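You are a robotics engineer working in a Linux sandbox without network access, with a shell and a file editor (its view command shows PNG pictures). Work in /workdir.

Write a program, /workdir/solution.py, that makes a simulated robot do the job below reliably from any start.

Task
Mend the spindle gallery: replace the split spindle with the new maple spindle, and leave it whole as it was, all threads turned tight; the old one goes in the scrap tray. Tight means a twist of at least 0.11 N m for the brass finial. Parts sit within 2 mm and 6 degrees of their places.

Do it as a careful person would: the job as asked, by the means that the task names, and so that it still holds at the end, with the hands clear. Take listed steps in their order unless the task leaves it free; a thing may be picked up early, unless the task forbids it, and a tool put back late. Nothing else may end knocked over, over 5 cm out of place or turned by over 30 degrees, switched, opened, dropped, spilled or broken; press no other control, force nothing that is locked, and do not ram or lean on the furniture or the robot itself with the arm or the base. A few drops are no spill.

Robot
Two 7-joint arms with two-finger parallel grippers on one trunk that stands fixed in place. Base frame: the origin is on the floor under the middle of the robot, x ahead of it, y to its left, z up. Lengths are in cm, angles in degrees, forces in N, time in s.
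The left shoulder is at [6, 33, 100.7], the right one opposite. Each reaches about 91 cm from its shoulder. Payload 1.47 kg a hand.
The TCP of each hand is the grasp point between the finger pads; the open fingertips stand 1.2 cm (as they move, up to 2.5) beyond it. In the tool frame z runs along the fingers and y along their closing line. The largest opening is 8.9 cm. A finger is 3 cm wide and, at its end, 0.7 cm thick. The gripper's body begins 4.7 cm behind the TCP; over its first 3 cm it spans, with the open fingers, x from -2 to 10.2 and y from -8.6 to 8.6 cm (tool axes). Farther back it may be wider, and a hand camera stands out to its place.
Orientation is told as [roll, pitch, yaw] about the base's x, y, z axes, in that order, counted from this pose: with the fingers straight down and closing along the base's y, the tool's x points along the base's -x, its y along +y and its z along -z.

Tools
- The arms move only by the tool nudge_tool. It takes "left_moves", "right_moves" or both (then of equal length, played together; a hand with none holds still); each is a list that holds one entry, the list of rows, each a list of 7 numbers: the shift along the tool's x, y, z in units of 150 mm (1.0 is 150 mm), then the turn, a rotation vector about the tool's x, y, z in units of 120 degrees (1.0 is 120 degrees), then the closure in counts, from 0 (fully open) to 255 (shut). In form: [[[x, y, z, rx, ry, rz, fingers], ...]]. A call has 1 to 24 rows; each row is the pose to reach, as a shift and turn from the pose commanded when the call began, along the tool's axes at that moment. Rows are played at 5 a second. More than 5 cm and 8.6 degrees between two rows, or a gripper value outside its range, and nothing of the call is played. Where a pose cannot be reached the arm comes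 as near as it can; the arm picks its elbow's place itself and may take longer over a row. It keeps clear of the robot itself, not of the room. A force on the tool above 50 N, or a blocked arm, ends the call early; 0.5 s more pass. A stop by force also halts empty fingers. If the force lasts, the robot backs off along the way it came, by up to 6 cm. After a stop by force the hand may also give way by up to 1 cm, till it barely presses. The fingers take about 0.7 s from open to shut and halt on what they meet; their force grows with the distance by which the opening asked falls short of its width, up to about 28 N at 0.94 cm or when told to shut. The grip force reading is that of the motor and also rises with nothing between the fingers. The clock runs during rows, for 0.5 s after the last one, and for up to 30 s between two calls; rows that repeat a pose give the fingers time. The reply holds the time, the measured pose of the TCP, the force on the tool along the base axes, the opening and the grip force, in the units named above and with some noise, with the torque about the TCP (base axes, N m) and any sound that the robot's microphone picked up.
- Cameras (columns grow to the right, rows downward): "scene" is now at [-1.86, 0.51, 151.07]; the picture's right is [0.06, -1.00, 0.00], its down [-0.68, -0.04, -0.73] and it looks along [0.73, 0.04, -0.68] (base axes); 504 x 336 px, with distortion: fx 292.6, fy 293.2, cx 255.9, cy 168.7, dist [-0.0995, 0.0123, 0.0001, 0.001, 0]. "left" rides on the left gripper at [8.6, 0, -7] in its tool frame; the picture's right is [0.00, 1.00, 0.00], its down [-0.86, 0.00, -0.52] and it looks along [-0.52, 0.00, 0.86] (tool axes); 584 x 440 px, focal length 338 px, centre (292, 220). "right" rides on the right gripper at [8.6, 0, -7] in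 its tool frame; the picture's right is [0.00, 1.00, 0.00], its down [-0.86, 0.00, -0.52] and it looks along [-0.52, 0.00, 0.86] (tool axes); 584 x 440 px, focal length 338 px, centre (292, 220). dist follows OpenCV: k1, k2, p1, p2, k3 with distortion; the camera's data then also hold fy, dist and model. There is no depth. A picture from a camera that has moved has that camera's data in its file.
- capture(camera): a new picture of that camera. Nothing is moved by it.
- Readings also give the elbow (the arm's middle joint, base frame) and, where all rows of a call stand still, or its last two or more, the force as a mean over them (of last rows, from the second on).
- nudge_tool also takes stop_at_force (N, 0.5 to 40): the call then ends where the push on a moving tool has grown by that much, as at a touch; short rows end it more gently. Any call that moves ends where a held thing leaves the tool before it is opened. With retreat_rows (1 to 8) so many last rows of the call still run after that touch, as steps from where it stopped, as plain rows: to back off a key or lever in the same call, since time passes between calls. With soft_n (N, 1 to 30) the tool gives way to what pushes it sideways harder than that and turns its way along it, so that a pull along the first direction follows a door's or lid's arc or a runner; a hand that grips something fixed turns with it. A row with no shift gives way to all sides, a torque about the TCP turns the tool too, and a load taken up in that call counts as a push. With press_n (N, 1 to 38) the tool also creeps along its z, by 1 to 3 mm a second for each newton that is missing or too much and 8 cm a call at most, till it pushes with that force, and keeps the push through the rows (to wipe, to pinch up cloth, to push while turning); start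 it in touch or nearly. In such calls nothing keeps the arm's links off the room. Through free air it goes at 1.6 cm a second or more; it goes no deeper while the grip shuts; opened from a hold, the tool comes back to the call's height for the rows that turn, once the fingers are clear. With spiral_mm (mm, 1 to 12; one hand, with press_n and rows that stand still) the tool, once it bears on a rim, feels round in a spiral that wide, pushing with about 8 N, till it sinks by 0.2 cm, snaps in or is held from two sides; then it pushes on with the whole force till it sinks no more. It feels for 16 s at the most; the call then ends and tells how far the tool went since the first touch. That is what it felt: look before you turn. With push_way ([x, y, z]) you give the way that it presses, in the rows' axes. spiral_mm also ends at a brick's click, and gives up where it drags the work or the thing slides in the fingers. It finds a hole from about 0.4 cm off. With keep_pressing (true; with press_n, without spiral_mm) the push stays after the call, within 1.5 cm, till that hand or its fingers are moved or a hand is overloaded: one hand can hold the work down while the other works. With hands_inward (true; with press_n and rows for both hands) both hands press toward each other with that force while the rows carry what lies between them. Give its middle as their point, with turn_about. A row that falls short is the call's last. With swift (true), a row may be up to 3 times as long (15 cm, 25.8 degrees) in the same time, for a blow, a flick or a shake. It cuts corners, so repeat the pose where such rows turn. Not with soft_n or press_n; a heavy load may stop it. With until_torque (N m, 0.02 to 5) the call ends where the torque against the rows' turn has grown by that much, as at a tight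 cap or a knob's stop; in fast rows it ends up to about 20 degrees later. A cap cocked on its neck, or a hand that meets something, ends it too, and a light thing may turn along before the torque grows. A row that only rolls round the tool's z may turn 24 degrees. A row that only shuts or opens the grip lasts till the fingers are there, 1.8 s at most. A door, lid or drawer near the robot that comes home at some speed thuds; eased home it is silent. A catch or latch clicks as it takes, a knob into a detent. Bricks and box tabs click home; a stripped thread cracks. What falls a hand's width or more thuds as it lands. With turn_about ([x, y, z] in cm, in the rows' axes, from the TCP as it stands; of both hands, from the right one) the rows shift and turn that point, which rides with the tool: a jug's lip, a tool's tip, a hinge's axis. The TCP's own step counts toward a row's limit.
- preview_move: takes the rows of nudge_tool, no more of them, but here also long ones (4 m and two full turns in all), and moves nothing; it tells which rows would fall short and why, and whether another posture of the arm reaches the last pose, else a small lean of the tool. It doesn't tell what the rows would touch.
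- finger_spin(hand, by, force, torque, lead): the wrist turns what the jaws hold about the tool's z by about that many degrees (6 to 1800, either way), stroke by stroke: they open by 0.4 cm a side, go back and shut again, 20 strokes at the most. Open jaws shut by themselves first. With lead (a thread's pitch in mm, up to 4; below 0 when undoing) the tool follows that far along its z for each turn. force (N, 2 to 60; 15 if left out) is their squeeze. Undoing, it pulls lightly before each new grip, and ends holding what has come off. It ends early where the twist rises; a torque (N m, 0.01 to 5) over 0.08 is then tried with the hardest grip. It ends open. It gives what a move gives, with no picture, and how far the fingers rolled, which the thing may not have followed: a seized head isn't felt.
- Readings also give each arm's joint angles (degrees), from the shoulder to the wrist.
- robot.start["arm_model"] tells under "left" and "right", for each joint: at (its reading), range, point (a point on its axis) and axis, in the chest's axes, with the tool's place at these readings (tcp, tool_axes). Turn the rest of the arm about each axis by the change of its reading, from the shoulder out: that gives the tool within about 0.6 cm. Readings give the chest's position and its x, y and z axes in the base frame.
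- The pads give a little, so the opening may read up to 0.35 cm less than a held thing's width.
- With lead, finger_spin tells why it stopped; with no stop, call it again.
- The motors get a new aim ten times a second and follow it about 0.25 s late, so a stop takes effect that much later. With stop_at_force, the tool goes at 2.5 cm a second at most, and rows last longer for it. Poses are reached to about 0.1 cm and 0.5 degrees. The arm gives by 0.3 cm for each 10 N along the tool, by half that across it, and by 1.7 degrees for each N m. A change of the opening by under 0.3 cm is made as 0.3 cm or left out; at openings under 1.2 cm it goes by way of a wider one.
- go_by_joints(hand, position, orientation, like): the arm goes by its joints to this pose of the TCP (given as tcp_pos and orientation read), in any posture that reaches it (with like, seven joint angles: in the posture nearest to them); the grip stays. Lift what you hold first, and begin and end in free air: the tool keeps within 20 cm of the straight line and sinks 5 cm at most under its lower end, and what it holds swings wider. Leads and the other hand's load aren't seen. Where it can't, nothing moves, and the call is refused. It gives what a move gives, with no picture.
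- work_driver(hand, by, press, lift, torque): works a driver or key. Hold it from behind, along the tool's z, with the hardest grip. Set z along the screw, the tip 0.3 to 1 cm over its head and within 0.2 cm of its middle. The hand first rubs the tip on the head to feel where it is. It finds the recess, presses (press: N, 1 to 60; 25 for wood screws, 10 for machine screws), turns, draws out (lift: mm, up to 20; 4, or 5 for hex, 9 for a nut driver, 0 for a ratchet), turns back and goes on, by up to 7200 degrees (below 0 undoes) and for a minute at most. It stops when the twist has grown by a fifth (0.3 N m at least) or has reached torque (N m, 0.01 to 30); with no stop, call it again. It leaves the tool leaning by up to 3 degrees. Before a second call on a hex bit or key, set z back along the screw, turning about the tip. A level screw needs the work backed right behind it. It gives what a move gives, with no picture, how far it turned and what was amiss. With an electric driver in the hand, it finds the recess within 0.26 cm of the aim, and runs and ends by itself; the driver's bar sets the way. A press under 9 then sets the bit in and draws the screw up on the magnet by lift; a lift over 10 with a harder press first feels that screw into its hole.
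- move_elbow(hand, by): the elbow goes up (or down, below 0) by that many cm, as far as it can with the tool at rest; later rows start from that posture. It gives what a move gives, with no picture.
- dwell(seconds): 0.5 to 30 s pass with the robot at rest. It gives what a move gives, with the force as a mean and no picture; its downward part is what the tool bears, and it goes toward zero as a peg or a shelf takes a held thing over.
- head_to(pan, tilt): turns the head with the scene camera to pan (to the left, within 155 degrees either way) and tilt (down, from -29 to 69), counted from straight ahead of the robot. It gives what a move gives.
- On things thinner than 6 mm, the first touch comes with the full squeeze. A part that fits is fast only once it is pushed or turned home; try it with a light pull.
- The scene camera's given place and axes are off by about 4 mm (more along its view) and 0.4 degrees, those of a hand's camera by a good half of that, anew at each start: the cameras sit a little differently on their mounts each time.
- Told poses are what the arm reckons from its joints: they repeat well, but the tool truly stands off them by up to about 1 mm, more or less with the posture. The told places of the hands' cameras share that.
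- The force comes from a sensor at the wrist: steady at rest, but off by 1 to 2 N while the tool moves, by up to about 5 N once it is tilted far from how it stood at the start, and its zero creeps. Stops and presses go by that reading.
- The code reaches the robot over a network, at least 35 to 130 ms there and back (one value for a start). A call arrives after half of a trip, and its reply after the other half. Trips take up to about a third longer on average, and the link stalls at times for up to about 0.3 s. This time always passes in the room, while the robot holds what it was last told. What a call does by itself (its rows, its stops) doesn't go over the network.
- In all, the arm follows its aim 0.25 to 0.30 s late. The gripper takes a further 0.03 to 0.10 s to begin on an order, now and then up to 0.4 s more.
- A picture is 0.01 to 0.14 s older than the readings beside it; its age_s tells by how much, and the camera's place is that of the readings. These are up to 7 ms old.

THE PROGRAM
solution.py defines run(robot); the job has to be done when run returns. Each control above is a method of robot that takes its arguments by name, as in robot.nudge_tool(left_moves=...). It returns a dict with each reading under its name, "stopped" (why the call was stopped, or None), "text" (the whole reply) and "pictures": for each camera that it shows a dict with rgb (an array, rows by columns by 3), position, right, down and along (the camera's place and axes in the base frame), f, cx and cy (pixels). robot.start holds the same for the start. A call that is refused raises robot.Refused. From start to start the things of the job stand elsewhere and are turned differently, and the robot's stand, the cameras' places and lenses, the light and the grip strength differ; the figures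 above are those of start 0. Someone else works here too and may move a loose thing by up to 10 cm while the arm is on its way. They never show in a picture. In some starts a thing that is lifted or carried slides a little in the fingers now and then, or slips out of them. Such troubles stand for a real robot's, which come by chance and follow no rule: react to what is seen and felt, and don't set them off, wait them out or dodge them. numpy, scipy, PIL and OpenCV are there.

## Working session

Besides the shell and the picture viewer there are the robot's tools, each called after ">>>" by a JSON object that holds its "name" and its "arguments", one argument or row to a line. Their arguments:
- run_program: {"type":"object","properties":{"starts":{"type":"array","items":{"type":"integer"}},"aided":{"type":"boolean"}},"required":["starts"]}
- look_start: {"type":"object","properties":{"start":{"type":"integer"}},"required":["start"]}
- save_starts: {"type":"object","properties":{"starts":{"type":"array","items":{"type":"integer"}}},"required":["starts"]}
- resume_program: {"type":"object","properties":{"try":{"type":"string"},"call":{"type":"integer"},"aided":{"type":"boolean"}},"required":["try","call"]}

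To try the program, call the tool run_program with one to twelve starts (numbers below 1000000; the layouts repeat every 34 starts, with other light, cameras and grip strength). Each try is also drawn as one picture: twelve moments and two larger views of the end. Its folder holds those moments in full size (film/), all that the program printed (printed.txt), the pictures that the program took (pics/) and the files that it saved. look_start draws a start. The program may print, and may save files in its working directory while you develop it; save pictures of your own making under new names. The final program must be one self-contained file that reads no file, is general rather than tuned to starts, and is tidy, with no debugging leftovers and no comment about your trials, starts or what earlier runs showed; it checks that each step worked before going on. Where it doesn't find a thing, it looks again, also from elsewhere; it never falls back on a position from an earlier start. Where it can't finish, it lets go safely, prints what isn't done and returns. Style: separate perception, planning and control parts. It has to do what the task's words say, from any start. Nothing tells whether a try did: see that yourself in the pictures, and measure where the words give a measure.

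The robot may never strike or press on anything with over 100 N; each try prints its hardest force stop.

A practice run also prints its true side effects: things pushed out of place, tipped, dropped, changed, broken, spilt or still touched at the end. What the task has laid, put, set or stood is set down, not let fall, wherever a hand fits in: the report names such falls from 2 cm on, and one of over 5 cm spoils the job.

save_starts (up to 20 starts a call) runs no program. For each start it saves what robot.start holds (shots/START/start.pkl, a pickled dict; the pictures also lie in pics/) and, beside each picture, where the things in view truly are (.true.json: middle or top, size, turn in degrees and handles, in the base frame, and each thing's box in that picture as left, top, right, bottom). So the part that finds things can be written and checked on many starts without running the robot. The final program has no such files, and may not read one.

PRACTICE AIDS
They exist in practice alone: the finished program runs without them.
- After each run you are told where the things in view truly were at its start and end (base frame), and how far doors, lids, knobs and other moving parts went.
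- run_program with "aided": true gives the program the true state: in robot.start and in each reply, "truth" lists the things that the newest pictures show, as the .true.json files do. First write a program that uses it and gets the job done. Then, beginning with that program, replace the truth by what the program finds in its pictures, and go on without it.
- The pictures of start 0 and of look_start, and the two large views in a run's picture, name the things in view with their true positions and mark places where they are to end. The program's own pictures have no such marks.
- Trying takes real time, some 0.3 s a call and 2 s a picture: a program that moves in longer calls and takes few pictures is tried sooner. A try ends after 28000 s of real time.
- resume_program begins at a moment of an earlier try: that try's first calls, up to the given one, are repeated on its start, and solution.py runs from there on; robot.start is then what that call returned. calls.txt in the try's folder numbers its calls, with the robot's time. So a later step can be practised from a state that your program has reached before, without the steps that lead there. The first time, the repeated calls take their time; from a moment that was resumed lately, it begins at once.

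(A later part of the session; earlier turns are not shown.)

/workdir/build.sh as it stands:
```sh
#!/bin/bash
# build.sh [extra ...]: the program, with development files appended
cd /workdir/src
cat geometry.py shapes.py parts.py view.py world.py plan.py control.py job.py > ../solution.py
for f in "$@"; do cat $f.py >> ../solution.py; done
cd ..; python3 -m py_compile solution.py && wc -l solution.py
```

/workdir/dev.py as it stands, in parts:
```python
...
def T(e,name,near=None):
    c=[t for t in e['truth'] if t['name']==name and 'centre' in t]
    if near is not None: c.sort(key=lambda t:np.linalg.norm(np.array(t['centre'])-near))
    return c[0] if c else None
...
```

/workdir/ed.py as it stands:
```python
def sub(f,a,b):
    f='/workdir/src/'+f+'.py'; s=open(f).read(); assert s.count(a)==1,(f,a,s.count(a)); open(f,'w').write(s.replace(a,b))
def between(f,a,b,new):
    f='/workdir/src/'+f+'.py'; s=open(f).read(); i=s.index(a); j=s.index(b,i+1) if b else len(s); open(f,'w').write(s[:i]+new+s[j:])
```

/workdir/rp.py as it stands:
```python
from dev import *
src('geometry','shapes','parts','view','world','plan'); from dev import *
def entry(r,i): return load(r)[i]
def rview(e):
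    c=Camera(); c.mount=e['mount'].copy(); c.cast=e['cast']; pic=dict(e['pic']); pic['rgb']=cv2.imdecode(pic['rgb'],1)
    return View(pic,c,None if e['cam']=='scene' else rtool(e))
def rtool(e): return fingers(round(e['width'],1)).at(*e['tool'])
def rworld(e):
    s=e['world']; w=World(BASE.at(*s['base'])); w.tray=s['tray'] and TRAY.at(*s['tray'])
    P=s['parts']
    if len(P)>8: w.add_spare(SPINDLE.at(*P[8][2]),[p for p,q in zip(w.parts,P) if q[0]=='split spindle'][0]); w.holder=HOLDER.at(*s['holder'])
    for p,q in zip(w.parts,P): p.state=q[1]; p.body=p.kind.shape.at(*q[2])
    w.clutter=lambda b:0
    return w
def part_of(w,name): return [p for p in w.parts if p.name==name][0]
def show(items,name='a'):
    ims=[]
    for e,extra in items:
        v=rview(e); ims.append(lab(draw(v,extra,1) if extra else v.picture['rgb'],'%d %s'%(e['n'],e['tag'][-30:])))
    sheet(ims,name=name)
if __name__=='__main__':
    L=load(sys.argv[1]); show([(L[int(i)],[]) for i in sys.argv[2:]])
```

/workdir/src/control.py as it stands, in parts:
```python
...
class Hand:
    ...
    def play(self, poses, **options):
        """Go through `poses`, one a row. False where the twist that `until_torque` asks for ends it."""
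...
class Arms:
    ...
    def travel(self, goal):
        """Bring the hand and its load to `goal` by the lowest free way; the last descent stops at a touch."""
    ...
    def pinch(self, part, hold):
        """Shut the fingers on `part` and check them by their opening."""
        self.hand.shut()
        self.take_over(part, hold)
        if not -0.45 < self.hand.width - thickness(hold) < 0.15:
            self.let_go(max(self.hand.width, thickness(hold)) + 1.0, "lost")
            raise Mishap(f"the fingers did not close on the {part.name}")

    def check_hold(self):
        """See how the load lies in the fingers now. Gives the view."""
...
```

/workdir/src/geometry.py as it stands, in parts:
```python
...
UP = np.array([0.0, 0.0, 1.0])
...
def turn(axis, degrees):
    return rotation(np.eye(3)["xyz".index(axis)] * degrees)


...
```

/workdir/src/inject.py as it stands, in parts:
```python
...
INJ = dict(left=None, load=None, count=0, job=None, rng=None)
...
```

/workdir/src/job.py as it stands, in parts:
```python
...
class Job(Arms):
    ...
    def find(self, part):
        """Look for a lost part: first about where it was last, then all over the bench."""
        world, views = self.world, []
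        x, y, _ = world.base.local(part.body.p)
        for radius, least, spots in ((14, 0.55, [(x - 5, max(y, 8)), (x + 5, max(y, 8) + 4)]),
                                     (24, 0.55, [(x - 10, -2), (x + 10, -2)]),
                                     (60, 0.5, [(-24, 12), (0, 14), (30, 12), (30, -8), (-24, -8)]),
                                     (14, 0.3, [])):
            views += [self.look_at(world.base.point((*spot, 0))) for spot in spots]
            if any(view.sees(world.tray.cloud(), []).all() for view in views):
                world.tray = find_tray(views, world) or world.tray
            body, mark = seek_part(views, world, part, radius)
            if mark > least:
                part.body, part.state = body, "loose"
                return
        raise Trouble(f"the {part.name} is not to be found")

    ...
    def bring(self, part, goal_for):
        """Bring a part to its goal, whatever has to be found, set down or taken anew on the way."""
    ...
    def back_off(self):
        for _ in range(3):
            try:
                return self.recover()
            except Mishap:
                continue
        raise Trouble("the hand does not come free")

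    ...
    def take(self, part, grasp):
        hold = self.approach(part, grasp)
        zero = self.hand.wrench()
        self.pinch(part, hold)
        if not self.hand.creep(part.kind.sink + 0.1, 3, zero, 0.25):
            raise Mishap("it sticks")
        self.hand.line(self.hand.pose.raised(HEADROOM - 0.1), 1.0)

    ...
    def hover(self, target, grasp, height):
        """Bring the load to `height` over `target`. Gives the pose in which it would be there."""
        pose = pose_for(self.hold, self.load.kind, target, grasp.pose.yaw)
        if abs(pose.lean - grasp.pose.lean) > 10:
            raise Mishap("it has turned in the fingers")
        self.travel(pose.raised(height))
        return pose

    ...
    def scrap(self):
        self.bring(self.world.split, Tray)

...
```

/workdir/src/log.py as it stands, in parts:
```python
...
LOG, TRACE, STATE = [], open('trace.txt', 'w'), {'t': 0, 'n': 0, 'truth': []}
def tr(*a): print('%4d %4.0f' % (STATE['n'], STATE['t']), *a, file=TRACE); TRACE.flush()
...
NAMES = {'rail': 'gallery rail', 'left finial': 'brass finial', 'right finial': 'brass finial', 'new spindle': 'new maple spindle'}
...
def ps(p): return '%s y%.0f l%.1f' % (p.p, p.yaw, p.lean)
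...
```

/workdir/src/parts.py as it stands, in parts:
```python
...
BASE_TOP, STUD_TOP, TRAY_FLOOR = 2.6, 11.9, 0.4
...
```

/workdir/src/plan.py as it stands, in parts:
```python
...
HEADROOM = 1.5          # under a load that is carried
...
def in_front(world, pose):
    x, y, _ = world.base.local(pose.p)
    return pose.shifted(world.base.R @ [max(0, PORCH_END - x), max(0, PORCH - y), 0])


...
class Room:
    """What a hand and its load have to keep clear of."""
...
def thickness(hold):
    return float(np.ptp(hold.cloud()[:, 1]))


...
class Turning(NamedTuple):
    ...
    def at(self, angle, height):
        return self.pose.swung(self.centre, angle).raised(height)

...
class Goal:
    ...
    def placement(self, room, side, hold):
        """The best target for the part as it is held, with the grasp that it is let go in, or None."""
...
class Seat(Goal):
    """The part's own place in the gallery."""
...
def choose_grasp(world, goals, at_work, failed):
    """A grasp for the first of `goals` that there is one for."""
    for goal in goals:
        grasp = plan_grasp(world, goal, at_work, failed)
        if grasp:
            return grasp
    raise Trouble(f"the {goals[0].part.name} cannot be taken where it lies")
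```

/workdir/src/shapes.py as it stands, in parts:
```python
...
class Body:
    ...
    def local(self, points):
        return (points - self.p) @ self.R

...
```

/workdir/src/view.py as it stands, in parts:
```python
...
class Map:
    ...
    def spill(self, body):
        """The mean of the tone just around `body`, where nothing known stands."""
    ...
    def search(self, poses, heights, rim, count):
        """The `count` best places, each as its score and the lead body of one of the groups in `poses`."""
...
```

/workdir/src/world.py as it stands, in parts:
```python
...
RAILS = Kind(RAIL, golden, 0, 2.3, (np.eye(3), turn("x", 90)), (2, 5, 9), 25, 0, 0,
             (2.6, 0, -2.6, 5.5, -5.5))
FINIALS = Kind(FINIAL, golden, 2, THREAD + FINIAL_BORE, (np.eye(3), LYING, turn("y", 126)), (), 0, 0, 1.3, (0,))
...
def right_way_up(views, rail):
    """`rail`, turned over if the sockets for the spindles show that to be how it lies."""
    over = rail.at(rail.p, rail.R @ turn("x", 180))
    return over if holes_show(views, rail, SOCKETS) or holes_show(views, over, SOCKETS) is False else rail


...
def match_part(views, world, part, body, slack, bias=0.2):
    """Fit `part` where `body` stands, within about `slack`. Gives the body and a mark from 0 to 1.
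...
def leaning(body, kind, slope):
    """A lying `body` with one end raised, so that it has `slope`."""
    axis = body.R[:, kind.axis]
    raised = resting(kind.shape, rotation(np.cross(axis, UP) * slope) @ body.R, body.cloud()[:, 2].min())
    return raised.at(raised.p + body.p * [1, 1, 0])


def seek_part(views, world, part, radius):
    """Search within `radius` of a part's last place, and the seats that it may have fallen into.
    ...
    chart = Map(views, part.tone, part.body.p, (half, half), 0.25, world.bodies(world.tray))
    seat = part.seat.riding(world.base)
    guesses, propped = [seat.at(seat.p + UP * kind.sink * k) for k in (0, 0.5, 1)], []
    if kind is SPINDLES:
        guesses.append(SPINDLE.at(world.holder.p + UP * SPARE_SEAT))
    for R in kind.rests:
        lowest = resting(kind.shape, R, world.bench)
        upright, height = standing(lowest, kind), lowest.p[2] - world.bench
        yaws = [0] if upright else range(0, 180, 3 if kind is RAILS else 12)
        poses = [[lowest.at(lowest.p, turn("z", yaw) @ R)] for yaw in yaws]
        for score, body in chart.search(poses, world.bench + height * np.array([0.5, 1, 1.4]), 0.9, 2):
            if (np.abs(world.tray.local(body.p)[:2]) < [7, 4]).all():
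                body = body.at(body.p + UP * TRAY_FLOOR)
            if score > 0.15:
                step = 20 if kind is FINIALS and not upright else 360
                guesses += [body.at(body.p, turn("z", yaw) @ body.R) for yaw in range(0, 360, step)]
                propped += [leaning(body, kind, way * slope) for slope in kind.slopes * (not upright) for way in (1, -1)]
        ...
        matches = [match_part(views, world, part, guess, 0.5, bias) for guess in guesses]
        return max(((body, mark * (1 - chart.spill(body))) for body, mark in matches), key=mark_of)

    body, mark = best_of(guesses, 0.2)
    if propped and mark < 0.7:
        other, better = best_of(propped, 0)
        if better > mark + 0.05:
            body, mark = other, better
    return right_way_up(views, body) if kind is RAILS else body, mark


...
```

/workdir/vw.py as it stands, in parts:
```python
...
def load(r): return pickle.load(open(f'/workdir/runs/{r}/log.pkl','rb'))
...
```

View /workdir/pics/a.png

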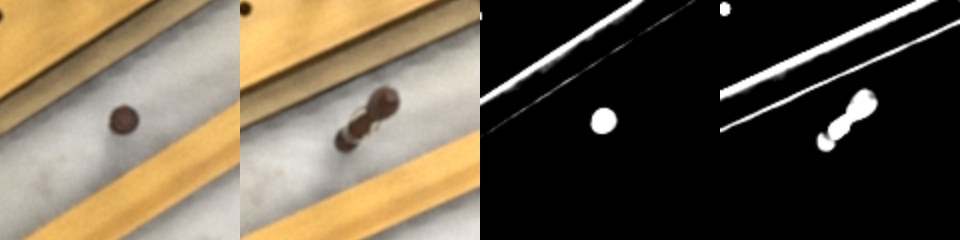

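```bash
cd /workdir && python3 - <<'E'
from ed import *
between('world','''        yaws = [0] if upright''','''    return right_way_up(views, body) if''','''        yaws = [0] if upright else range(0, 360, 15) if kind is FINIALS else range(0, 180, 3 if kind is RAILS else 12)
        poses = [[lowest.at(lowest.p, turn("z", yaw) @ R)] for yaw in yaws]
        for score, body in chart.search(poses, world.bench + height * np.array([0.5, 1, 1.4]), 0.9, 4):
            if (np.abs(world.tray.local(body.p)[:2]) < [7, 4]).all():
                body = body.at(body.p + UP * TRAY_FLOOR)
            if score > 0.15:
                step = 30 if kind is FINIALS and not upright else 360
                guesses += [body.at(body.p, turn("z", yaw) @ body.R) for yaw in range(0, 360, step)]
                propped += [leaning(body, kind, way * slope) for slope in kind.slopes * (not upright) for way in (1, -1)]

    def best_of(bodies, bias):
        for keep in (5, 1):
            matches = [match_part(views, world, part, body, 0.5, bias) for body in bodies]
            matches = sorted(((body, mark * (1 - chart.spill(body))) for body, mark in matches), key=mark_of)
            bodies = [body for body, _ in matches[-keep:]]
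        return matches[-1]

    body, mark = best_of(guesses, 0.2)
    if propped:
        other, better = best_of(propped, 0)
        if better > mark + 0.05:
            body, mark = other, better
''')
sub('job','[(x - 5, max(y, 8)), (x + 5, max(y, 8) + 4)]','[(x - 7, max(y, 8) - 2), (x + 7, max(y, 8) + 6)]')
sub('control','if not -0.45 < self.hand.width - thickness(hold) < 0.15:','if not -0.45 < self.hand.width - thickness(hold) < 0.3:')
E
cat > t_reseek.py <<'E'
from rp import *
import glob
for d in sorted(sum((glob.glob('runs/'+a+'*') for a in sys.argv[1:]),[])):
    L=load(d[5:]); i=0; k=0
    while i<len(L)-1 and k<5:
        if 'find' in L[i]['tag'] and 'find' in L[i+1]['tag']:
            k+=1; w=rworld(L[i]); p=[p for p in w.parts if p.state=='lost'][0]; t=time.time(); b,m=seek_part([rview(L[i]),rview(L[i+1])],w,p,14)
            tt=T(L[i+1],{'rail':'gallery rail','new spindle':'new maple spindle'}.get(p.name,'brass finial' if 'fin' in p.name else p.name),b.p)
            e=np.linalg.norm(b.p-tt['centre']) if tt else -1; tl=np.degrees(np.arccos(np.clip(b.R[2,2],-1,1)))
            if m<0.68 or e>0.4 or time.time()-t>15: print(d[5:],L[i]['n'],p.name,'%.2f err %.2f tilt %.0f/%s %.0fs'%(m,e,tl,tt and tt['tilt'],time.time()-t))
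            while i<len(L) and 'find' in L[i]['tag']: i+=1
        i+=1
E
python3 t_reseek.py 035 & python3 t_reseek.py 034; wait
```

```text
035_start135 343 split spindle 0.82 err 0.55 tilt 90/90 7s
034_start124 227 rail 0.95 err 0.15 tilt 4/0 16s
034_start125 411 rail 0.91 err 0.28 tilt 0/0 16s
034_start127 282 rail 0.94 err 0.17 tilt 7/0 17s
034_start129 307 rail 0.94 err 0.27 tilt 89/90 17s
034_start129 554 rail 0.88 err 0.16 tilt 5/0 16s
034_start130 236 rail 0.89 err 0.14 tilt 0/0 15s
034_start133 294 rail 0.18 err 122.78 tilt 0/0 2s
```

```bash
cd /workdir && cat > src/loop.py <<'E'

# ---- development only: repeated drops over the gallery ----
CHANCE = 0
WHICH = ['finial', 'rail', 'spindle']
def cycle(s):
    w, rng = s.world, INJ['rng']; which = WHICH[int(rng.integers(len(WHICH)))]; print('cycle', which)
    for f in w.finials: s.bring(f, parking)
    if which != 'finial': s.bring(w.rail, parking)
    if which == 'spindle': s.scrap(); s.bring(w.spare, Seat)
    for k in range(7):
        part = {'finial': w.finials[k % 2], 'rail': w.rail, 'spindle': w.spare}[which]; goal = Seat(w, part)
        try:
            s.take(part, choose_grasp(w, [goal], s.hand.side, [])); s.check_hold()
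            target, grasp = goal.placement(Room(w), s.hand.side, s.hold)
            s.hover(target, grasp, goal.sink + HEADROOM); s.hand.play([s.hand.pose])
            INJ['left'] = rng.uniform(0.5, 8); tr('BRING trial', k)
            s.travel(in_front(w, s.hand.pose))
        except Mishap: s.back_off()
        s.bring(part, Seat if which == 'spindle' else parking); tr('RECOVERED')
Job.steps = lambda s: [('survey', s.survey), ('cycle', lambda: cycle(s))]
Job.note = lambda s, part, m: tr('MISHAP', part.name, m, ps(s.hand.pose), s.hand.width)
_find = Job.find
def find2(s, part):
    try: _find(s, part)
    finally:
        c = [t for t in STATE['truth'] if t['name'] == NAMES.get(part.name, part.name) and 'centre' in t]
        tr('TRUE', *[(s.world.base.local(np.array(t['centre'])).round(1), t['tilt'], t['yaw']) for t in c])
Job.find = find2
E
./build.sh log inject loop
```

```text
1916 solution.py
```

>>> {"name": "run_program", "arguments": {
  "starts": [142,143,144,145,146,147,148,149,150],
  "aided": true
}}

```text
start 142: the program ran to its end; ended at 1475 s after 1185 calls; force stops 0; side effects: none; picture: runs/036_start142/film.png
truly, at the start (base frame, cm): maple spindle middle [60.0, 14.5, 86.1], turned -90.0 degrees; new maple spindle middle [57.0, 29.5, 85.1], turned -90.0 degrees; maple spindle middle [60.0, 6.0, 86.1], turned -90.0 degrees; maple spindle middle [60.0, 1.7, 86.1], turned -90.0 degrees; maple spindle middle [60.0, -2.5, 86.1], turned -90.0 degrees; gallery rail middle [60.0, 6.0, 90.3], turned -90.0 degrees; brass finial middle [60.0, 18.8, 92.7], turned -90.0 degrees; brass finial middle [60.0, -6.8, 92.7], turned -90.0 degrees; split spindle middle [60.0, 10.2, 86.1], turned -90.0 degrees; scrap tray top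 [57.0, -18.5, 80.4], turned -90.0 degrees; scrap tray middle [57.0, -18.5, 81.2], turned -90.0 degrees; gallery base middle [60.0, 6.0, 86.3], turned -90.0 degrees; lid middle [75.5, -20.5, 99.3], turned -110.0 degrees; honey dye bottle middle [75.5, -20.5, 89.9], turned -110.0 degrees
truly, at the end (base frame, cm): maple spindle middle [60.0, 14.4, 86.1], turned -89.0 degrees; new maple spindle middle [60.0, 10.2, 86.1], turned -38.0 degrees; maple spindle middle [60.0, 5.9, 86.1], turned -90.0 degrees; maple spindle middle [60.0, 1.7, 86.1], turned -90.0 degrees; maple spindle middle [60.0, -2.6, 86.1], turned -90.0 degrees; gallery rail middle [47.7, 52.0, 80.7], turned -90.0 degrees; brass finial middle [57.9, 38.9, 81.7], turned -105.0 degrees; brass finial middle [48.0, -11.0, 81.7], turned 32.0 degrees; split spindle middle [57.4, -17.6, 81.0], turned -91.0 degrees; scrap tray top [57.0, -18.5, 80.4], turned -90.0 degrees; scrap tray middle [57.0, -18.5, 81.2], turned -90.0 degrees; lid middle [75.5, -20.5, 99.3], turned -110.0 degrees
cycle spindle
The gallery is mended, its finials are tight and the split spindle lies in the tray.

start 143: the program ran to its end; ended at 1435 s after 1015 calls; force stops 0; side effects: rail finial1 was dropped, not set down; rail finial2 was dropped, not set down; picture: runs/036_start143/film.png
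truly, at the start (base frame, cm): maple spindle middle [60.0, 9.5, 86.1], turned -90.0 degrees; new maple spindle middle [57.0, 24.5, 85.1], turned -90.0 degrees; maple spindle middle [60.0, 1.0, 86.1], turned -90.0 degrees; maple spindle middle [60.0, -3.3, 86.1], turned -90.0 degrees; maple spindle middle [60.0, -7.5, 86.1], turned -90.0 degrees; gallery rail middle [60.0, 1.0, 90.3], turned -90.0 degrees; brass finial middle [60.0, 13.8, 92.7], turned -90.0 degrees; brass finial middle [60.0, -11.8, 92.7], turned -90.0 degrees; split spindle middle [60.0, 5.2, 86.1], turned -90.0 degrees; scrap tray top [57.0, -23.5, 80.4], turned -90.0 degrees; gallery base middle [60.0, 1.0, 86.3], turned -90.0 degrees; scrap tray middle [57.0, -23.5, 81.2], turned -90.0 degrees; sanding block middle [73.5, 11.0, 81.5], turned -82.0 degrees
truly, at the end (base frame, cm): maple spindle middle [60.0, 9.4, 86.1], turned -90.0 degrees; new maple spindle middle [57.0, 24.5, 85.1], turned -90.0 degrees; maple spindle middle [60.1, 0.9, 86.1], turned -90.0 degrees; maple spindle middle [60.1, -3.3, 86.1], turned -90.0 degrees; maple spindle middle [60.1, -7.6, 86.1], turned -90.0 degrees; gallery rail middle [60.0, 0.9, 90.3], turned -90.0 degrees; brass finial middle [58.0, 34.0, 81.7], turned 82.0 degrees; brass finial middle [48.0, -16.0, 81.7], turned 75.0 degrees; split spindle middle [60.0, 5.2, 86.1], turned -90.0 degrees; scrap tray top [57.2, -23.6, 80.4], turned -90.0 degrees; scrap tray middle [57.2, -23.6, 81.2], turned -90.0 degrees; lid middle [75.5, -25.5, 99.3], turned -110.0 degrees; honey dye bottle middle [75.5, -25.5, 89.9], turned -110.0 degrees; dyed maple slat middle [76.0, 55.5, 82.8], turned -90.0 degrees
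cycle finial
The gallery is mended, its finials are tight and the split spindle lies in the tray.

start 144: the program ran to its end; ended at 3672 s after 2349 calls; force stops 0; side effects: rail spindle2 on the floor; picture: runs/036_start144/film.png
truly, at the start (base frame, cm): maple spindle middle [65.0, 14.5, 86.1], turned -90.0 degrees; new maple spindle middle [62.0, 29.5, 85.1], turned -90.0 degrees; maple spindle middle [65.0, 6.0, 86.1], turned -90.0 degrees; maple spindle middle [65.0, 1.7, 86.1], turned -90.0 degrees; maple spindle middle [65.0, -2.5, 86.1], turned -90.0 degrees; gallery rail middle [65.0, 6.0, 90.3], turned -90.0 degrees; brass finial middle [65.0, 18.8, 92.7], turned -90.0 degrees; brass finial middle [65.0, -6.8, 92.7], turned -90.0 degrees; split spindle middle [65.0, 10.2, 86.1], turned -90.0 degrees; scrap tray top [62.0, -18.5, 80.4], turned -90.0 degrees; scrap tray middle [62.0, -18.5, 81.2], turned -90.0 degrees; gallery base middle [65.0, 6.0, 86.3], turned -90.0 degrees
truly, at the end (base frame, cm): maple spindle middle [64.9, 14.4, 86.1], turned -90.0 degrees; new maple spindle middle [10.7, 29.5, 0.7], turned -139.0 degrees; maple spindle middle [64.9, 5.9, 86.1], turned -90.0 degrees; maple spindle middle [64.9, 1.7, 86.1], turned -90.0 degrees; maple spindle middle [64.9, -2.5, 86.1], turned -90.0 degrees; gallery rail middle [52.8, 52.0, 80.7], turned -90.0 degrees; brass finial middle [63.0, 39.1, 81.7], turned -104.0 degrees; brass finial middle [53.0, -10.0, 81.7], turned 31.0 degrees; split spindle middle [62.3, -18.5, 81.1], turned 89.0 degrees; scrap tray top [62.0, -18.5, 80.4], turned -90.0 degrees; scrap tray middle [62.0, -18.5, 81.2], turned -90.0 degrees
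cycle spindle
Stopped: the new spindle could not be brought to its place. Not done: cycle.

start 145: the program ran to its end; ended at 692 s after 488 calls; force stops 0; side effects: none; picture: runs/036_start145/film.png
truly, at the start (base frame, cm): maple spindle middle [70.0, 19.5, 86.1], turned -90.0 degrees; new maple spindle middle [67.0, 34.5, 85.1], turned -90.0 degrees; maple spindle middle [70.0, 11.0, 86.1], turned -90.0 degrees; maple spindle middle [70.0, 6.7, 86.1], turned -90.0 degrees; maple spindle middle [70.0, 2.5, 86.1], turned -90.0 degrees; gallery rail middle [70.0, 11.0, 90.3], turned -90.0 degrees; brass finial middle [70.0, 23.8, 92.7], turned -90.0 degrees; brass finial middle [70.0, -1.8, 92.7], turned -90.0 degrees; split spindle middle [70.0, 15.2, 86.1], turned -90.0 degrees; scrap tray top [67.0, -13.5, 80.4], turned -90.0 degrees; scrap tray middle [67.0, -13.5, 81.2], turned -90.0 degrees; gallery base middle [70.0, 11.0, 86.3], turned -90.0 degrees
truly, at the end (base frame, cm): maple spindle middle [69.9, 19.5, 86.1], turned -90.0 degrees; new maple spindle middle [64.1, 20.6, 80.7], turned -179.0 degrees; maple spindle middle [70.0, 11.0, 86.1], turned -90.0 degrees; maple spindle middle [70.0, 6.8, 86.1], turned -90.0 degrees; maple spindle middle [70.0, 2.5, 86.1], turned -90.0 degrees; gallery rail middle [57.7, 56.9, 80.7], turned -90.0 degrees; brass finial middle [67.9, 43.9, 81.7], turned -105.0 degrees; brass finial middle [57.9, -6.1, 81.7], turned 105.0 degrees; split spindle middle [67.2, -14.8, 81.0], turned 87.0 degrees; scrap tray top [67.0, -13.5, 80.4], turned -90.0 degrees
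cycle spindle
Stopped: the new spindle cannot be taken where it lies. Not done: cycle.

start 146: the program ran to its end; ended at 585 s after 412 calls; force stops 0; side effects: none; picture: runs/036_start146/film.png
truly, at the start (base frame, cm): maple spindle middle [65.0, 4.5, 86.1], turned -90.0 degrees; new maple spindle middle [62.0, 19.5, 85.1], turned -90.0 degrees; maple spindle middle [65.0, -4.0, 86.1], turned -90.0 degrees; maple spindle middle [65.0, -8.3, 86.1], turned -90.0 degrees; maple spindle middle [65.0, -12.5, 86.1], turned -90.0 degrees; gallery rail middle [65.0, -4.0, 90.3], turned -90.0 degrees; brass finial middle [65.0, 8.8, 92.7], turned -90.0 degrees; brass finial middle [65.0, -16.8, 92.7], turned -90.0 degrees; split spindle middle [65.0, 0.2, 86.1], turned -90.0 degrees; scrap tray top [62.0, -28.5, 80.4], turned -90.0 degrees
truly, at the end (base frame, cm): maple spindle middle [65.0, 4.6, 86.1], turned -90.0 degrees; new maple spindle middle [62.0, 19.5, 85.1], turned -90.0 degrees; maple spindle middle [65.0, -3.9, 86.1], turned -90.0 degrees; maple spindle middle [65.0, -8.2, 86.1], turned -90.0 degrees; maple spindle middle [65.1, -12.4, 86.1], turned -90.0 degrees; gallery rail middle [58.1, -3.6, 80.7], turned -90.0 degrees; brass finial middle [63.0, 28.9, 81.7], turned -105.0 degrees; brass finial middle [53.0, -21.0, 81.7], turned 46.0 degrees; split spindle middle [65.0, 0.3, 86.1], turned -90.0 degrees; scrap tray top [62.0, -28.5, 80.4], turned -90.0 degrees; scrap tray middle [62.0, -28.5, 81.2], turned -90.0 degrees; lid middle [80.5, -30.5, 99.3], turned -110.0 degrees; end rail middle [60.5, 78.5, 87.4], turned 90.0 degrees
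cycle rail
Stopped: the rail cannot be taken where it lies. Not done: cycle.

start 147: the program ran to its end; ended at 604 s after 388 calls; force stops 0; side effects: none; picture: runs/036_start147/film.png
truly, at the start (base frame, cm): maple spindle middle [55.0, 19.5, 86.1], turned -90.0 degrees; new maple spindle middle [52.0, 34.5, 85.1], turned -90.0 degrees; maple spindle middle [55.0, 11.0, 86.1], turned -90.0 degrees; maple spindle middle [55.0, 6.8, 86.1], turned -90.0 degrees; maple spindle middle [55.0, 2.5, 86.1], turned -90.0 degrees; gallery rail middle [55.0, 11.0, 90.3], turned -90.0 degrees; brass finial middle [55.0, 23.8, 92.7], turned -90.0 degrees; brass finial middle [55.0, -1.8, 92.7], turned -90.0 degrees; split spindle middle [55.0, 15.3, 86.1], turned -90.0 degrees; scrap tray top [52.0, -13.5, 80.4], turned -90.0 degrees; lid middle [70.5, -15.5, 99.3], turned -110.0 degrees; scrap tray middle [52.0, -13.5, 81.2], turned -90.0 degrees; honey dye bottle middle [70.5, -15.5, 89.9], turned -110.0 degrees; gallery base middle [55.0, 11.0, 86.3], turned -90.0 degrees; raw test board middle [68.5, 2.5, 80.7], turned -88.0 degrees
truly, at the end (base frame, cm): maple spindle middle [54.9, 19.5, 86.1], turned -89.0 degrees; new maple spindle middle [52.0, 34.5, 85.1], turned -90.0 degrees; maple spindle middle [55.0, 11.0, 86.1], turned -90.0 degrees; maple spindle middle [55.0, 6.7, 86.1], turned -90.0 degrees; maple spindle middle [55.1, 2.5, 86.1], turned -90.0 degrees; gallery rail middle [55.0, 11.0, 90.3], turned -89.0 degrees; brass finial middle [43.2, -5.6, 81.7], turned 149.0 degrees; split spindle middle [55.0, 15.3, 86.1], turned -90.0 degrees; scrap tray top [52.0, -13.5, 80.4], turned -90.0 degrees; lid middle [70.5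, -15.5, 99.3], turned -110.0 degrees; scrap tray middle [52.0, -13.5, 81.2], turned -90.0 degrees; dyed maple slat middle [71.0, 65.5, 82.8], turned -90.0 degrees
cycle finial
Stopped: the left finial is not to be found. Not done: cycle.

start 148: the program ran to its end; ended at 2031 s after 1343 calls; force stops 0; side effects: none; picture: runs/036_start148/film.png
truly, at the start (base frame, cm): maple spindle middle [65.0, 9.5, 86.1], turned -90.0 degrees; new maple spindle middle [62.0, 24.5, 85.1], turned -90.0 degrees; maple spindle middle [65.0, 1.0, 86.1], turned -90.0 degrees; maple spindle middle [65.0, -3.3, 86.1], turned -90.0 degrees; maple spindle middle [65.0, -7.5, 86.1], turned -90.0 degrees; gallery rail middle [65.0, 1.0, 90.3], turned -90.0 degrees; brass finial middle [65.0, 13.8, 92.7], turned -90.0 degrees; brass finial middle [65.0, -11.8, 92.7], turned -90.0 degrees; split spindle middle [65.0, 5.2, 86.1], turned -90.0 degrees; scrap tray top [62.0, -23.5, 80.4], turned -90.0 degrees; gallery base middle [65.0, 1.0, 86.3], turned -90.0 degrees; scrap tray middle [62.0, -23.5, 81.2], turned -90.0 degrees
truly, at the end (base frame, cm): maple spindle middle [64.9, 9.5, 86.1], turned -90.0 degrees; new maple spindle middle [61.7, 5.4, 87.0], turned -164.0 degrees; maple spindle middle [64.9, 1.0, 86.1], turned -90.0 degrees; maple spindle middle [64.9, -3.2, 86.1], turned -90.0 degrees; maple spindle middle [64.9, -7.4, 86.1], turned -90.0 degrees; gallery rail middle [53.1, 47.3, 80.7], turned -90.0 degrees; brass finial middle [63.1, 34.0, 81.7], turned -105.0 degrees; brass finial middle [53.1, -16.0, 81.7], turned 46.0 degrees; split spindle middle [62.2, -22.4, 81.0], turned -91.0 degrees; scrap tray top [62.0, -23.5, 80.4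], turned -90.0 degrees; scrap tray middle [62.0, -23.5, 81.2], turned -90.0 degrees; lid middle [80.5, -25.5, 99.3], turned -110.0 degrees
cycle spindle
Stopped: the new spindle is not to be found. Not done: cycle.

start 149: the program ran to its end; ended at 1460 s after 1174 calls; force stops 0; side effects: none; picture: runs/036_start149/film.png
truly, at the start (base frame, cm): maple spindle middle [65.0, 19.5, 86.1], turned -90.0 degrees; new maple spindle middle [62.0, 34.5, 85.1], turned -90.0 degrees; maple spindle middle [65.0, 11.0, 86.1], turned -90.0 degrees; maple spindle middle [65.0, 6.8, 86.1], turned -90.0 degrees; maple spindle middle [65.0, 2.5, 86.1], turned -90.0 degrees; gallery rail middle [65.0, 11.0, 90.3], turned -90.0 degrees; brass finial middle [65.0, 23.8, 92.7], turned -90.0 degrees; brass finial middle [65.0, -1.8, 92.7], turned -90.0 degrees; split spindle middle [65.0, 15.3, 86.1], turned -90.0 degrees; scrap tray top [62.0, -13.5, 80.4], turned -90.0 degrees; scrap tray middle [62.0, -13.5, 81.2], turned -90.0 degrees
truly, at the end (base frame, cm): maple spindle middle [64.9, 19.5, 86.1], turned -89.0 degrees; new maple spindle middle [62.0, 34.5, 85.1], turned -90.0 degrees; maple spindle middle [65.0, 11.0, 86.1], turned -90.0 degrees; maple spindle middle [65.0, 6.7, 86.1], turned -90.0 degrees; maple spindle middle [65.0, 2.5, 86.1], turned -90.0 degrees; gallery rail middle [65.0, 11.0, 90.3], turned -90.0 degrees; brass finial middle [63.1, 43.7, 81.1], turned 0.0 degrees; brass finial middle [52.9, -6.2, 81.7], turned -105.0 degrees; split spindle middle [65.0, 15.2, 86.1], turned -90.0 degrees; scrap tray top [62.0, -13.5, 80.4], turned -90.0 degrees
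cycle finial
Stopped: the left finial could not be brought to its place. Not done: cycle.

start 150: the program ran to its end; ended at 557 s after 318 calls; force stops 0; side effects: rail finial2 on the floor; picture: runs/036_start150/film.png
truly, at the start (base frame, cm): maple spindle middle [70.0, 24.5, 86.1], turned -90.0 degrees; new maple spindle middle [67.0, 39.5, 85.1], turned -90.0 degrees; maple spindle middle [70.0, 16.0, 86.1], turned -90.0 degrees; maple spindle middle [70.0, 11.7, 86.1], turned -90.0 degrees; maple spindle middle [70.0, 7.5, 86.1], turned -90.0 degrees; gallery rail middle [70.0, 16.0, 90.3], turned -90.0 degrees; brass finial middle [70.0, 28.8, 92.7], turned -90.0 degrees; brass finial middle [70.0, 3.2, 92.7], turned -90.0 degrees; split spindle middle [70.0, 20.2, 86.1], turned -90.0 degrees; scrap tray top [67.0, -8.5, 80.4], turned -90.0 degrees; scrap tray middle [67.0, -8.5, 81.2], turned -90.0 degrees; gallery base middle [70.0, 16.0, 86.3], turned -90.0 degrees
truly, at the end (base frame, cm): maple spindle middle [70.0, 24.4, 86.1], turned -90.0 degrees; new maple spindle middle [67.0, 39.5, 85.1], turned -90.0 degrees; maple spindle middle [70.0, 15.9, 86.1], turned -90.0 degrees; maple spindle middle [70.0, 11.7, 86.1], turned -90.0 degrees; maple spindle middle [70.0, 7.4, 86.1], turned -90.0 degrees; gallery rail middle [70.0, 15.9, 90.3], turned -90.0 degrees; brass finial middle [67.9, 48.8, 81.7], turned -115.0 degrees; brass finial middle [48.2, 7.8, 1.1], turned 133.0 degrees; split spindle middle [70.0, 20.2, 86.1], turned -90.0 degrees; scrap tray top [67.0, -8.5, 80.4], turned -90.0 degrees
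cycle finial
Stopped: the right finial is not to be found. Not done: cycle.
```

```bash
cd /workdir && ls && wc -l src/*.py && ls runs | tail -20 && for d in runs/036_start*; do echo == $d; grep -E "DROP|TRUE|RECOVERED|MISHAP" $d/trace.txt | cut -c1-200 | head -24; done
```

```text
__pycache__
an.py
body.py
build.sh
cal.pkl
dev.py
e1.py
ed.py
kin.py
lib.py
mont.py
pics
rp.py
runs
shots
solution.py
src
start0
t1.py
t_base.py
t_cal.py
t_drop.py
t_fh.py
t_free.py
t_hold.py
t_plan.py
t_prof.py
t_reseek.py
t_seek.py
t_slide.py
truth.py
vw.py
z.py
   235 src/aided.py
   235 src/control.py
    31 src/exp.py
    88 src/geometry.py
    31 src/inject.py
   387 src/job.py
    83 src/log.py
    28 src/loop.py
    49 src/parts.py
   392 src/plan.py
    91 src/shapes.py
   246 src/view.py
   286 src/world.py
  2182 total
034_start132
034_start133
034_start134
035_start123
035_start135
035_start136
035_start137
035_start138
035_start139
035_start140
035_start141
036_start142
036_start143
036_start144
036_start145
036_start146
036_start147
036_start148
036_start149
036_start150
== runs/036_start142
 314  437 TRUE (array([-23.4,   2.6,   1. ]), 90, -91.0)
 414  547 DROP new spindle [ 4.19 10.26  8.44]
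 425  561 TRUE (array([ 4.4, 11.3,  0.7]), 90, -91.0)
 496  651 RECOVERED
 522  679 DROP new spindle [4.21 3.24 8.86]
 535  695 TRUE (array([ 9.3, 16.1,  0.7]), 90, 4.0)
 607  786 RECOVERED
 630  809 DROP new spindle [4.23 8.64 8.49]
 641  823 TRUE (array([ 4.2, 11.2,  0.7]), 90, -89.0)
 720  921 RECOVERED
 745  945 DROP new spindle [4.3  8.6  8.47]
 756  959 TRUE (array([ 4.4, 10.5,  0.7]), 90, -88.0)
 837 1057 RECOVERED
 860 1080 DROP new spindle [ 4.2  10.37  8.39]
 871 1095 TRUE (array([ 4.3, 12.7,  0.7]), 90, -89.0)
 943 1184 RECOVERED
 970 1210 DROP new spindle [4.23 8.61 8.48]
 981 1225 TRUE (array([ 4.4, 10.5,  0.7]), 90, -93.0)
1063 1323 RECOVERED
1089 1349 DROP new spindle [ 4.34 10.37  8.55]
1100 1363 TRUE (array([ 5.9, 12. ,  0.7]), 90, -105.0)
1182 1469 RECOVERED
== runs/036_start143
 241  364 DROP right finial [-12.84   7.99  14.96]
 252  376 TRUE (array([33. ,  2.1,  1.7]), 0, -105.0) (array([-17.7,  12.4,   1.1]), 90, -102.0)
 289  424 RECOVERED
 321  470 DROP left finial [12.79  3.94 15.05]
 332  483 TRUE (array([13.3, 10.5,  1.9]), 0, -132.0) (array([-17.2,  12.1,   1.9]), 0, 164.0)
 379  544 RECOVERED
 409  591 DROP right finial [-12.91   6.    15.04]
 420  604 TRUE (array([33.2,  2.1,  1.7]), 0, -132.0) (array([-8.8, 16.2,  1.1]), 125, 91.0)
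 509  705 RECOVERED
 543  754 DROP left finial [12.78  9.97 14.91]
 554  768 TRUE (array([12.4,  7.1,  1.9]), 0, -137.0) (array([-16.9,  12. ,   1.9]), 0, 15.0)
 561  788 MISHAP left finial stopped in row 2 (left hand): the force on the tool changed by as much as was asked [52.42 13.26 83.13] y195 l19.8 5.29
 571  800 TRUE (array([12.4,  7.1,  1.9]), 0, -137.0) (array([-16.9,  12. ,   1.9]), 0, 15.0)
 592  840 MISHAP left finial it sticks [52.47 13.26 83.5 ] y195 l20.0 2.28
 605  854 TRUE (array([12.7,  7.1,  1.9]), 0, -137.0) (array([-16.9,  12. ,   1.9]), 0, 15.0)
 612  879 MISHAP left finial stopped in row 2 (left hand): the force on the tool changed by as much as was asked [52.15 13.84 83.03] y195 l19.6 5.29
 622  891 TRUE (array([12.7,  7.1,  1.9]), 0, -137.0) (array([-16.9,  12. ,   1.9]), 0, 15.0)
 629  916 MISHAP left finial stopped in row 2 (left hand): the force on the tool changed by as much as was asked [52.41 13.85 83.1 ] y165 l20.0 5.29
 639  927 TRUE (array([12.7,  7.1,  1.9]), 0, -137.0) (array([-16.9,  12. ,   1.9]), 0, 15.0)
 653  959 MISHAP left finial it sticks [52.39 13.85 83.5 ] y165 l20.0 2.28
 687  993 RECOVERED
 721 1044 DROP right finial [-12.83  10.07  14.99]
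 732 1057 TRUE (array([32.9,  1.9,  1.7]), 0, -19.0) (array([-15.6,   6.6,   1.2]), 80, 70.0)
 815 1150 RECOVERED
== runs/036_start144
 312  438 TRUE (array([-24.4,   2.6,   1.1]), 90, 89.0)
 408  544 DROP new spindle [4.25 5.2  8.56]
 419  558 TRUE (array([1.8, 5.4, 2. ]), 114, 97.0)
 886 1015 RECOVERED
 910 1038 DROP new spindle [ 4.25 10.39  8.48]
 921 1052 TRUE (array([ 6.6, 11.8,  0.7]), 90, 67.0)
1002 1154 RECOVERED
1025 1176 DROP new spindle [4.21 6.9  8.58]
1066 1219 MISHAP new spindle the arm fell short [65.24 10.22 90.74] y270 l-0.6 1.51
1082 1241 MISHAP new spindle the arm fell short [65.37 10.33 91.49] y270 l-0.2 1.4
1123 1316 TRUE (array([ 6.5, -7.2,  1.7]), 72, 144.0)
1177 1426 TRUE (array([ 0.2, 12. ,  0.6]), 90, -1.0)
1182 1451 MISHAP new spindle the new spindle is not where it was [52.88  9.44 86.09] y269 l-30.0 3.27
1192 1466 TRUE (array([-9.1, 10.7,  0.7]), 90, -1.0)
1224 1517 MISHAP new spindle stopped in row 8 (left hand): the held thing left the tool [62.99  9.08 93.53] y210 l60.0 0.0
1235 1530 TRUE (array([ 4.3, -0.1,  6.1]), 0, -16.0)
1235 1530 RECOVERED
1258 1561 DROP new spindle [4.26 8.62 8.47]
1269 1576 TRUE (array([ 3.4, 11.3,  0.7]), 90, -78.0)
1353 1679 RECOVERED
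1379 1704 DROP new spindle [4.26 6.94 8.5 ]
1411 1738 MISHAP new spindle the arm fell short [64.82 10.47 90.68] y270 l0.4 1.49
1429 1759 TRUE (array([ 4.5, -6.3,  2. ]), 66, -84.0)
1478 1836 TRUE (array([-0.1, 11.7,  0.7]), 90, -179.0)
== runs/036_start145
 374  550 TRUE (array([-25.9,   2.8,   1.1]), 90, 87.0)
 471  655 DROP new spindle [4.24 5.05 8.77]
 485  671 TRUE (array([9.5, 5.8, 0.8]), 90, -179.0)
== runs/036_start146
 299  423 DROP rail [ 0.2   5.74 14.32]
 310  434 TRUE (array([ 0. , 10.3,  0.7]), 0, -95.0)
 363  510 RECOVERED
 398  547 DROP rail [ 0.   10.07 14.13]
 409  559 TRUE (array([0.3, 7. , 0.7]), 0, -90.0)
== runs/036_start147
 237  354 DROP right finial [-12.74   5.15  15.01]
 248  366 TRUE (array([32.9,  2.1,  1.8]), 0, -105.0) (array([-13.3,  16.2,   1.2]), 126, -88.0)
 325  467 RECOVERED
 353  502 DROP left finial [12.75  3.45 14.93]
 385  567 TRUE (array([  5. ,  51.6, -74.3]), 126, -103.0) (array([-16.5,  11.7,   1.7]), 0, 149.0)
== runs/036_start148
 310  419 TRUE (array([-23.4,   2.8,   1. ]), 90, -91.0)
 414  522 DROP new spindle [4.29 8.61 8.43]
 425  536 TRUE (array([ 5.4, 10.5,  0.8]), 90, -98.0)
 496  623 RECOVERED
 522  647 DROP new spindle [4.29 8.66 8.56]
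 533  660 TRUE (array([ 4.4, 11.9,  0.8]), 90, -91.0)
 602  743 RECOVERED
 625  764 DROP new spindle [4.08 3.4  9.01]
 638  779 TRUE (array([3.9, 7.3, 1.8]), 108, -137.0)
 711  863 RECOVERED
 735  885 DROP new spindle [4.26 6.88 8.52]
 746  899 TRUE (array([ 3. , 13.1,  0.8]), 90, -84.0)
 848 1013 RECOVERED
 872 1036 DROP new spindle [4.18 6.9  8.5 ]
 883 1049 TRUE (array([3. , 9.5, 0.8]), 90, -135.0)
 953 1137 RECOVERED
 976 1158 DROP new spindle [4.23 3.19 8.97]
1015 1224 TRUE (array([4.4, 3.3, 7. ]), 0, -164.0)
1023 1274 MISHAP new spindle the new spindle is not where it was [75.05 15.86 86.09] y278 l-30.0 3.29
1062 1337 TRUE (array([4.4, 3.3, 7. ]), 0, -164.0)
1070 1387 MISHAP new spindle the new spindle is not where it was [75.26 15.26 86.1 ] y276 l-30.0 3.24
1109 1447 TRUE (array([4.4, 3.3, 7. ]), 0, -164.0)
1117 1497 MISHAP new spindle the new spindle is not where it was [75.54 12.04 86.12] y276 l-30.0 3.29
1156 1558 TRUE (array([4.4, 3.3, 7. ]), 0, -164.0)
== runs/036_start149
 285  492 DROP right finial [-12.8    9.99  14.97]
 296  506 TRUE (array([33. ,  1.9,  1.8]), 0, -105.0) (array([-13.3,   6.2,   1.5]), 72, 70.0)
 370  595 RECOVERED
 402  646 DROP left finial [12.75  5.23 14.92]
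 413  659 TRUE (array([4.3, 9. , 1.2]), 90, -99.0) (array([-17.2,  11.8,   1.8]), 0, 0.0)
 454  721 RECOVERED
 487  774 DROP right finial [-12.79   3.98  14.92]
 498  788 TRUE (array([32.9,  1.9,  1.8]), 0, -15.0) (array([-13.4,  15.6,   1.2]), 126, 84.0)
 576  882 RECOVERED
 606  930 DROP left finial [12.82  3.35 14.94]
 617  943 TRUE (array([11.4, 15.4,  1.2]), 126, -158.0) (array([-17.2,  12. ,   1.8]), 0, -105.0)
== runs/036_start150
 279  459 DROP right finial [-12.81   3.91  15.02]
 315  522 TRUE (array([32.8,  1.9,  1.8]), 0, -115.0) (array([ -8.1,  21.7, -78.8]), 90, 133.0)
```

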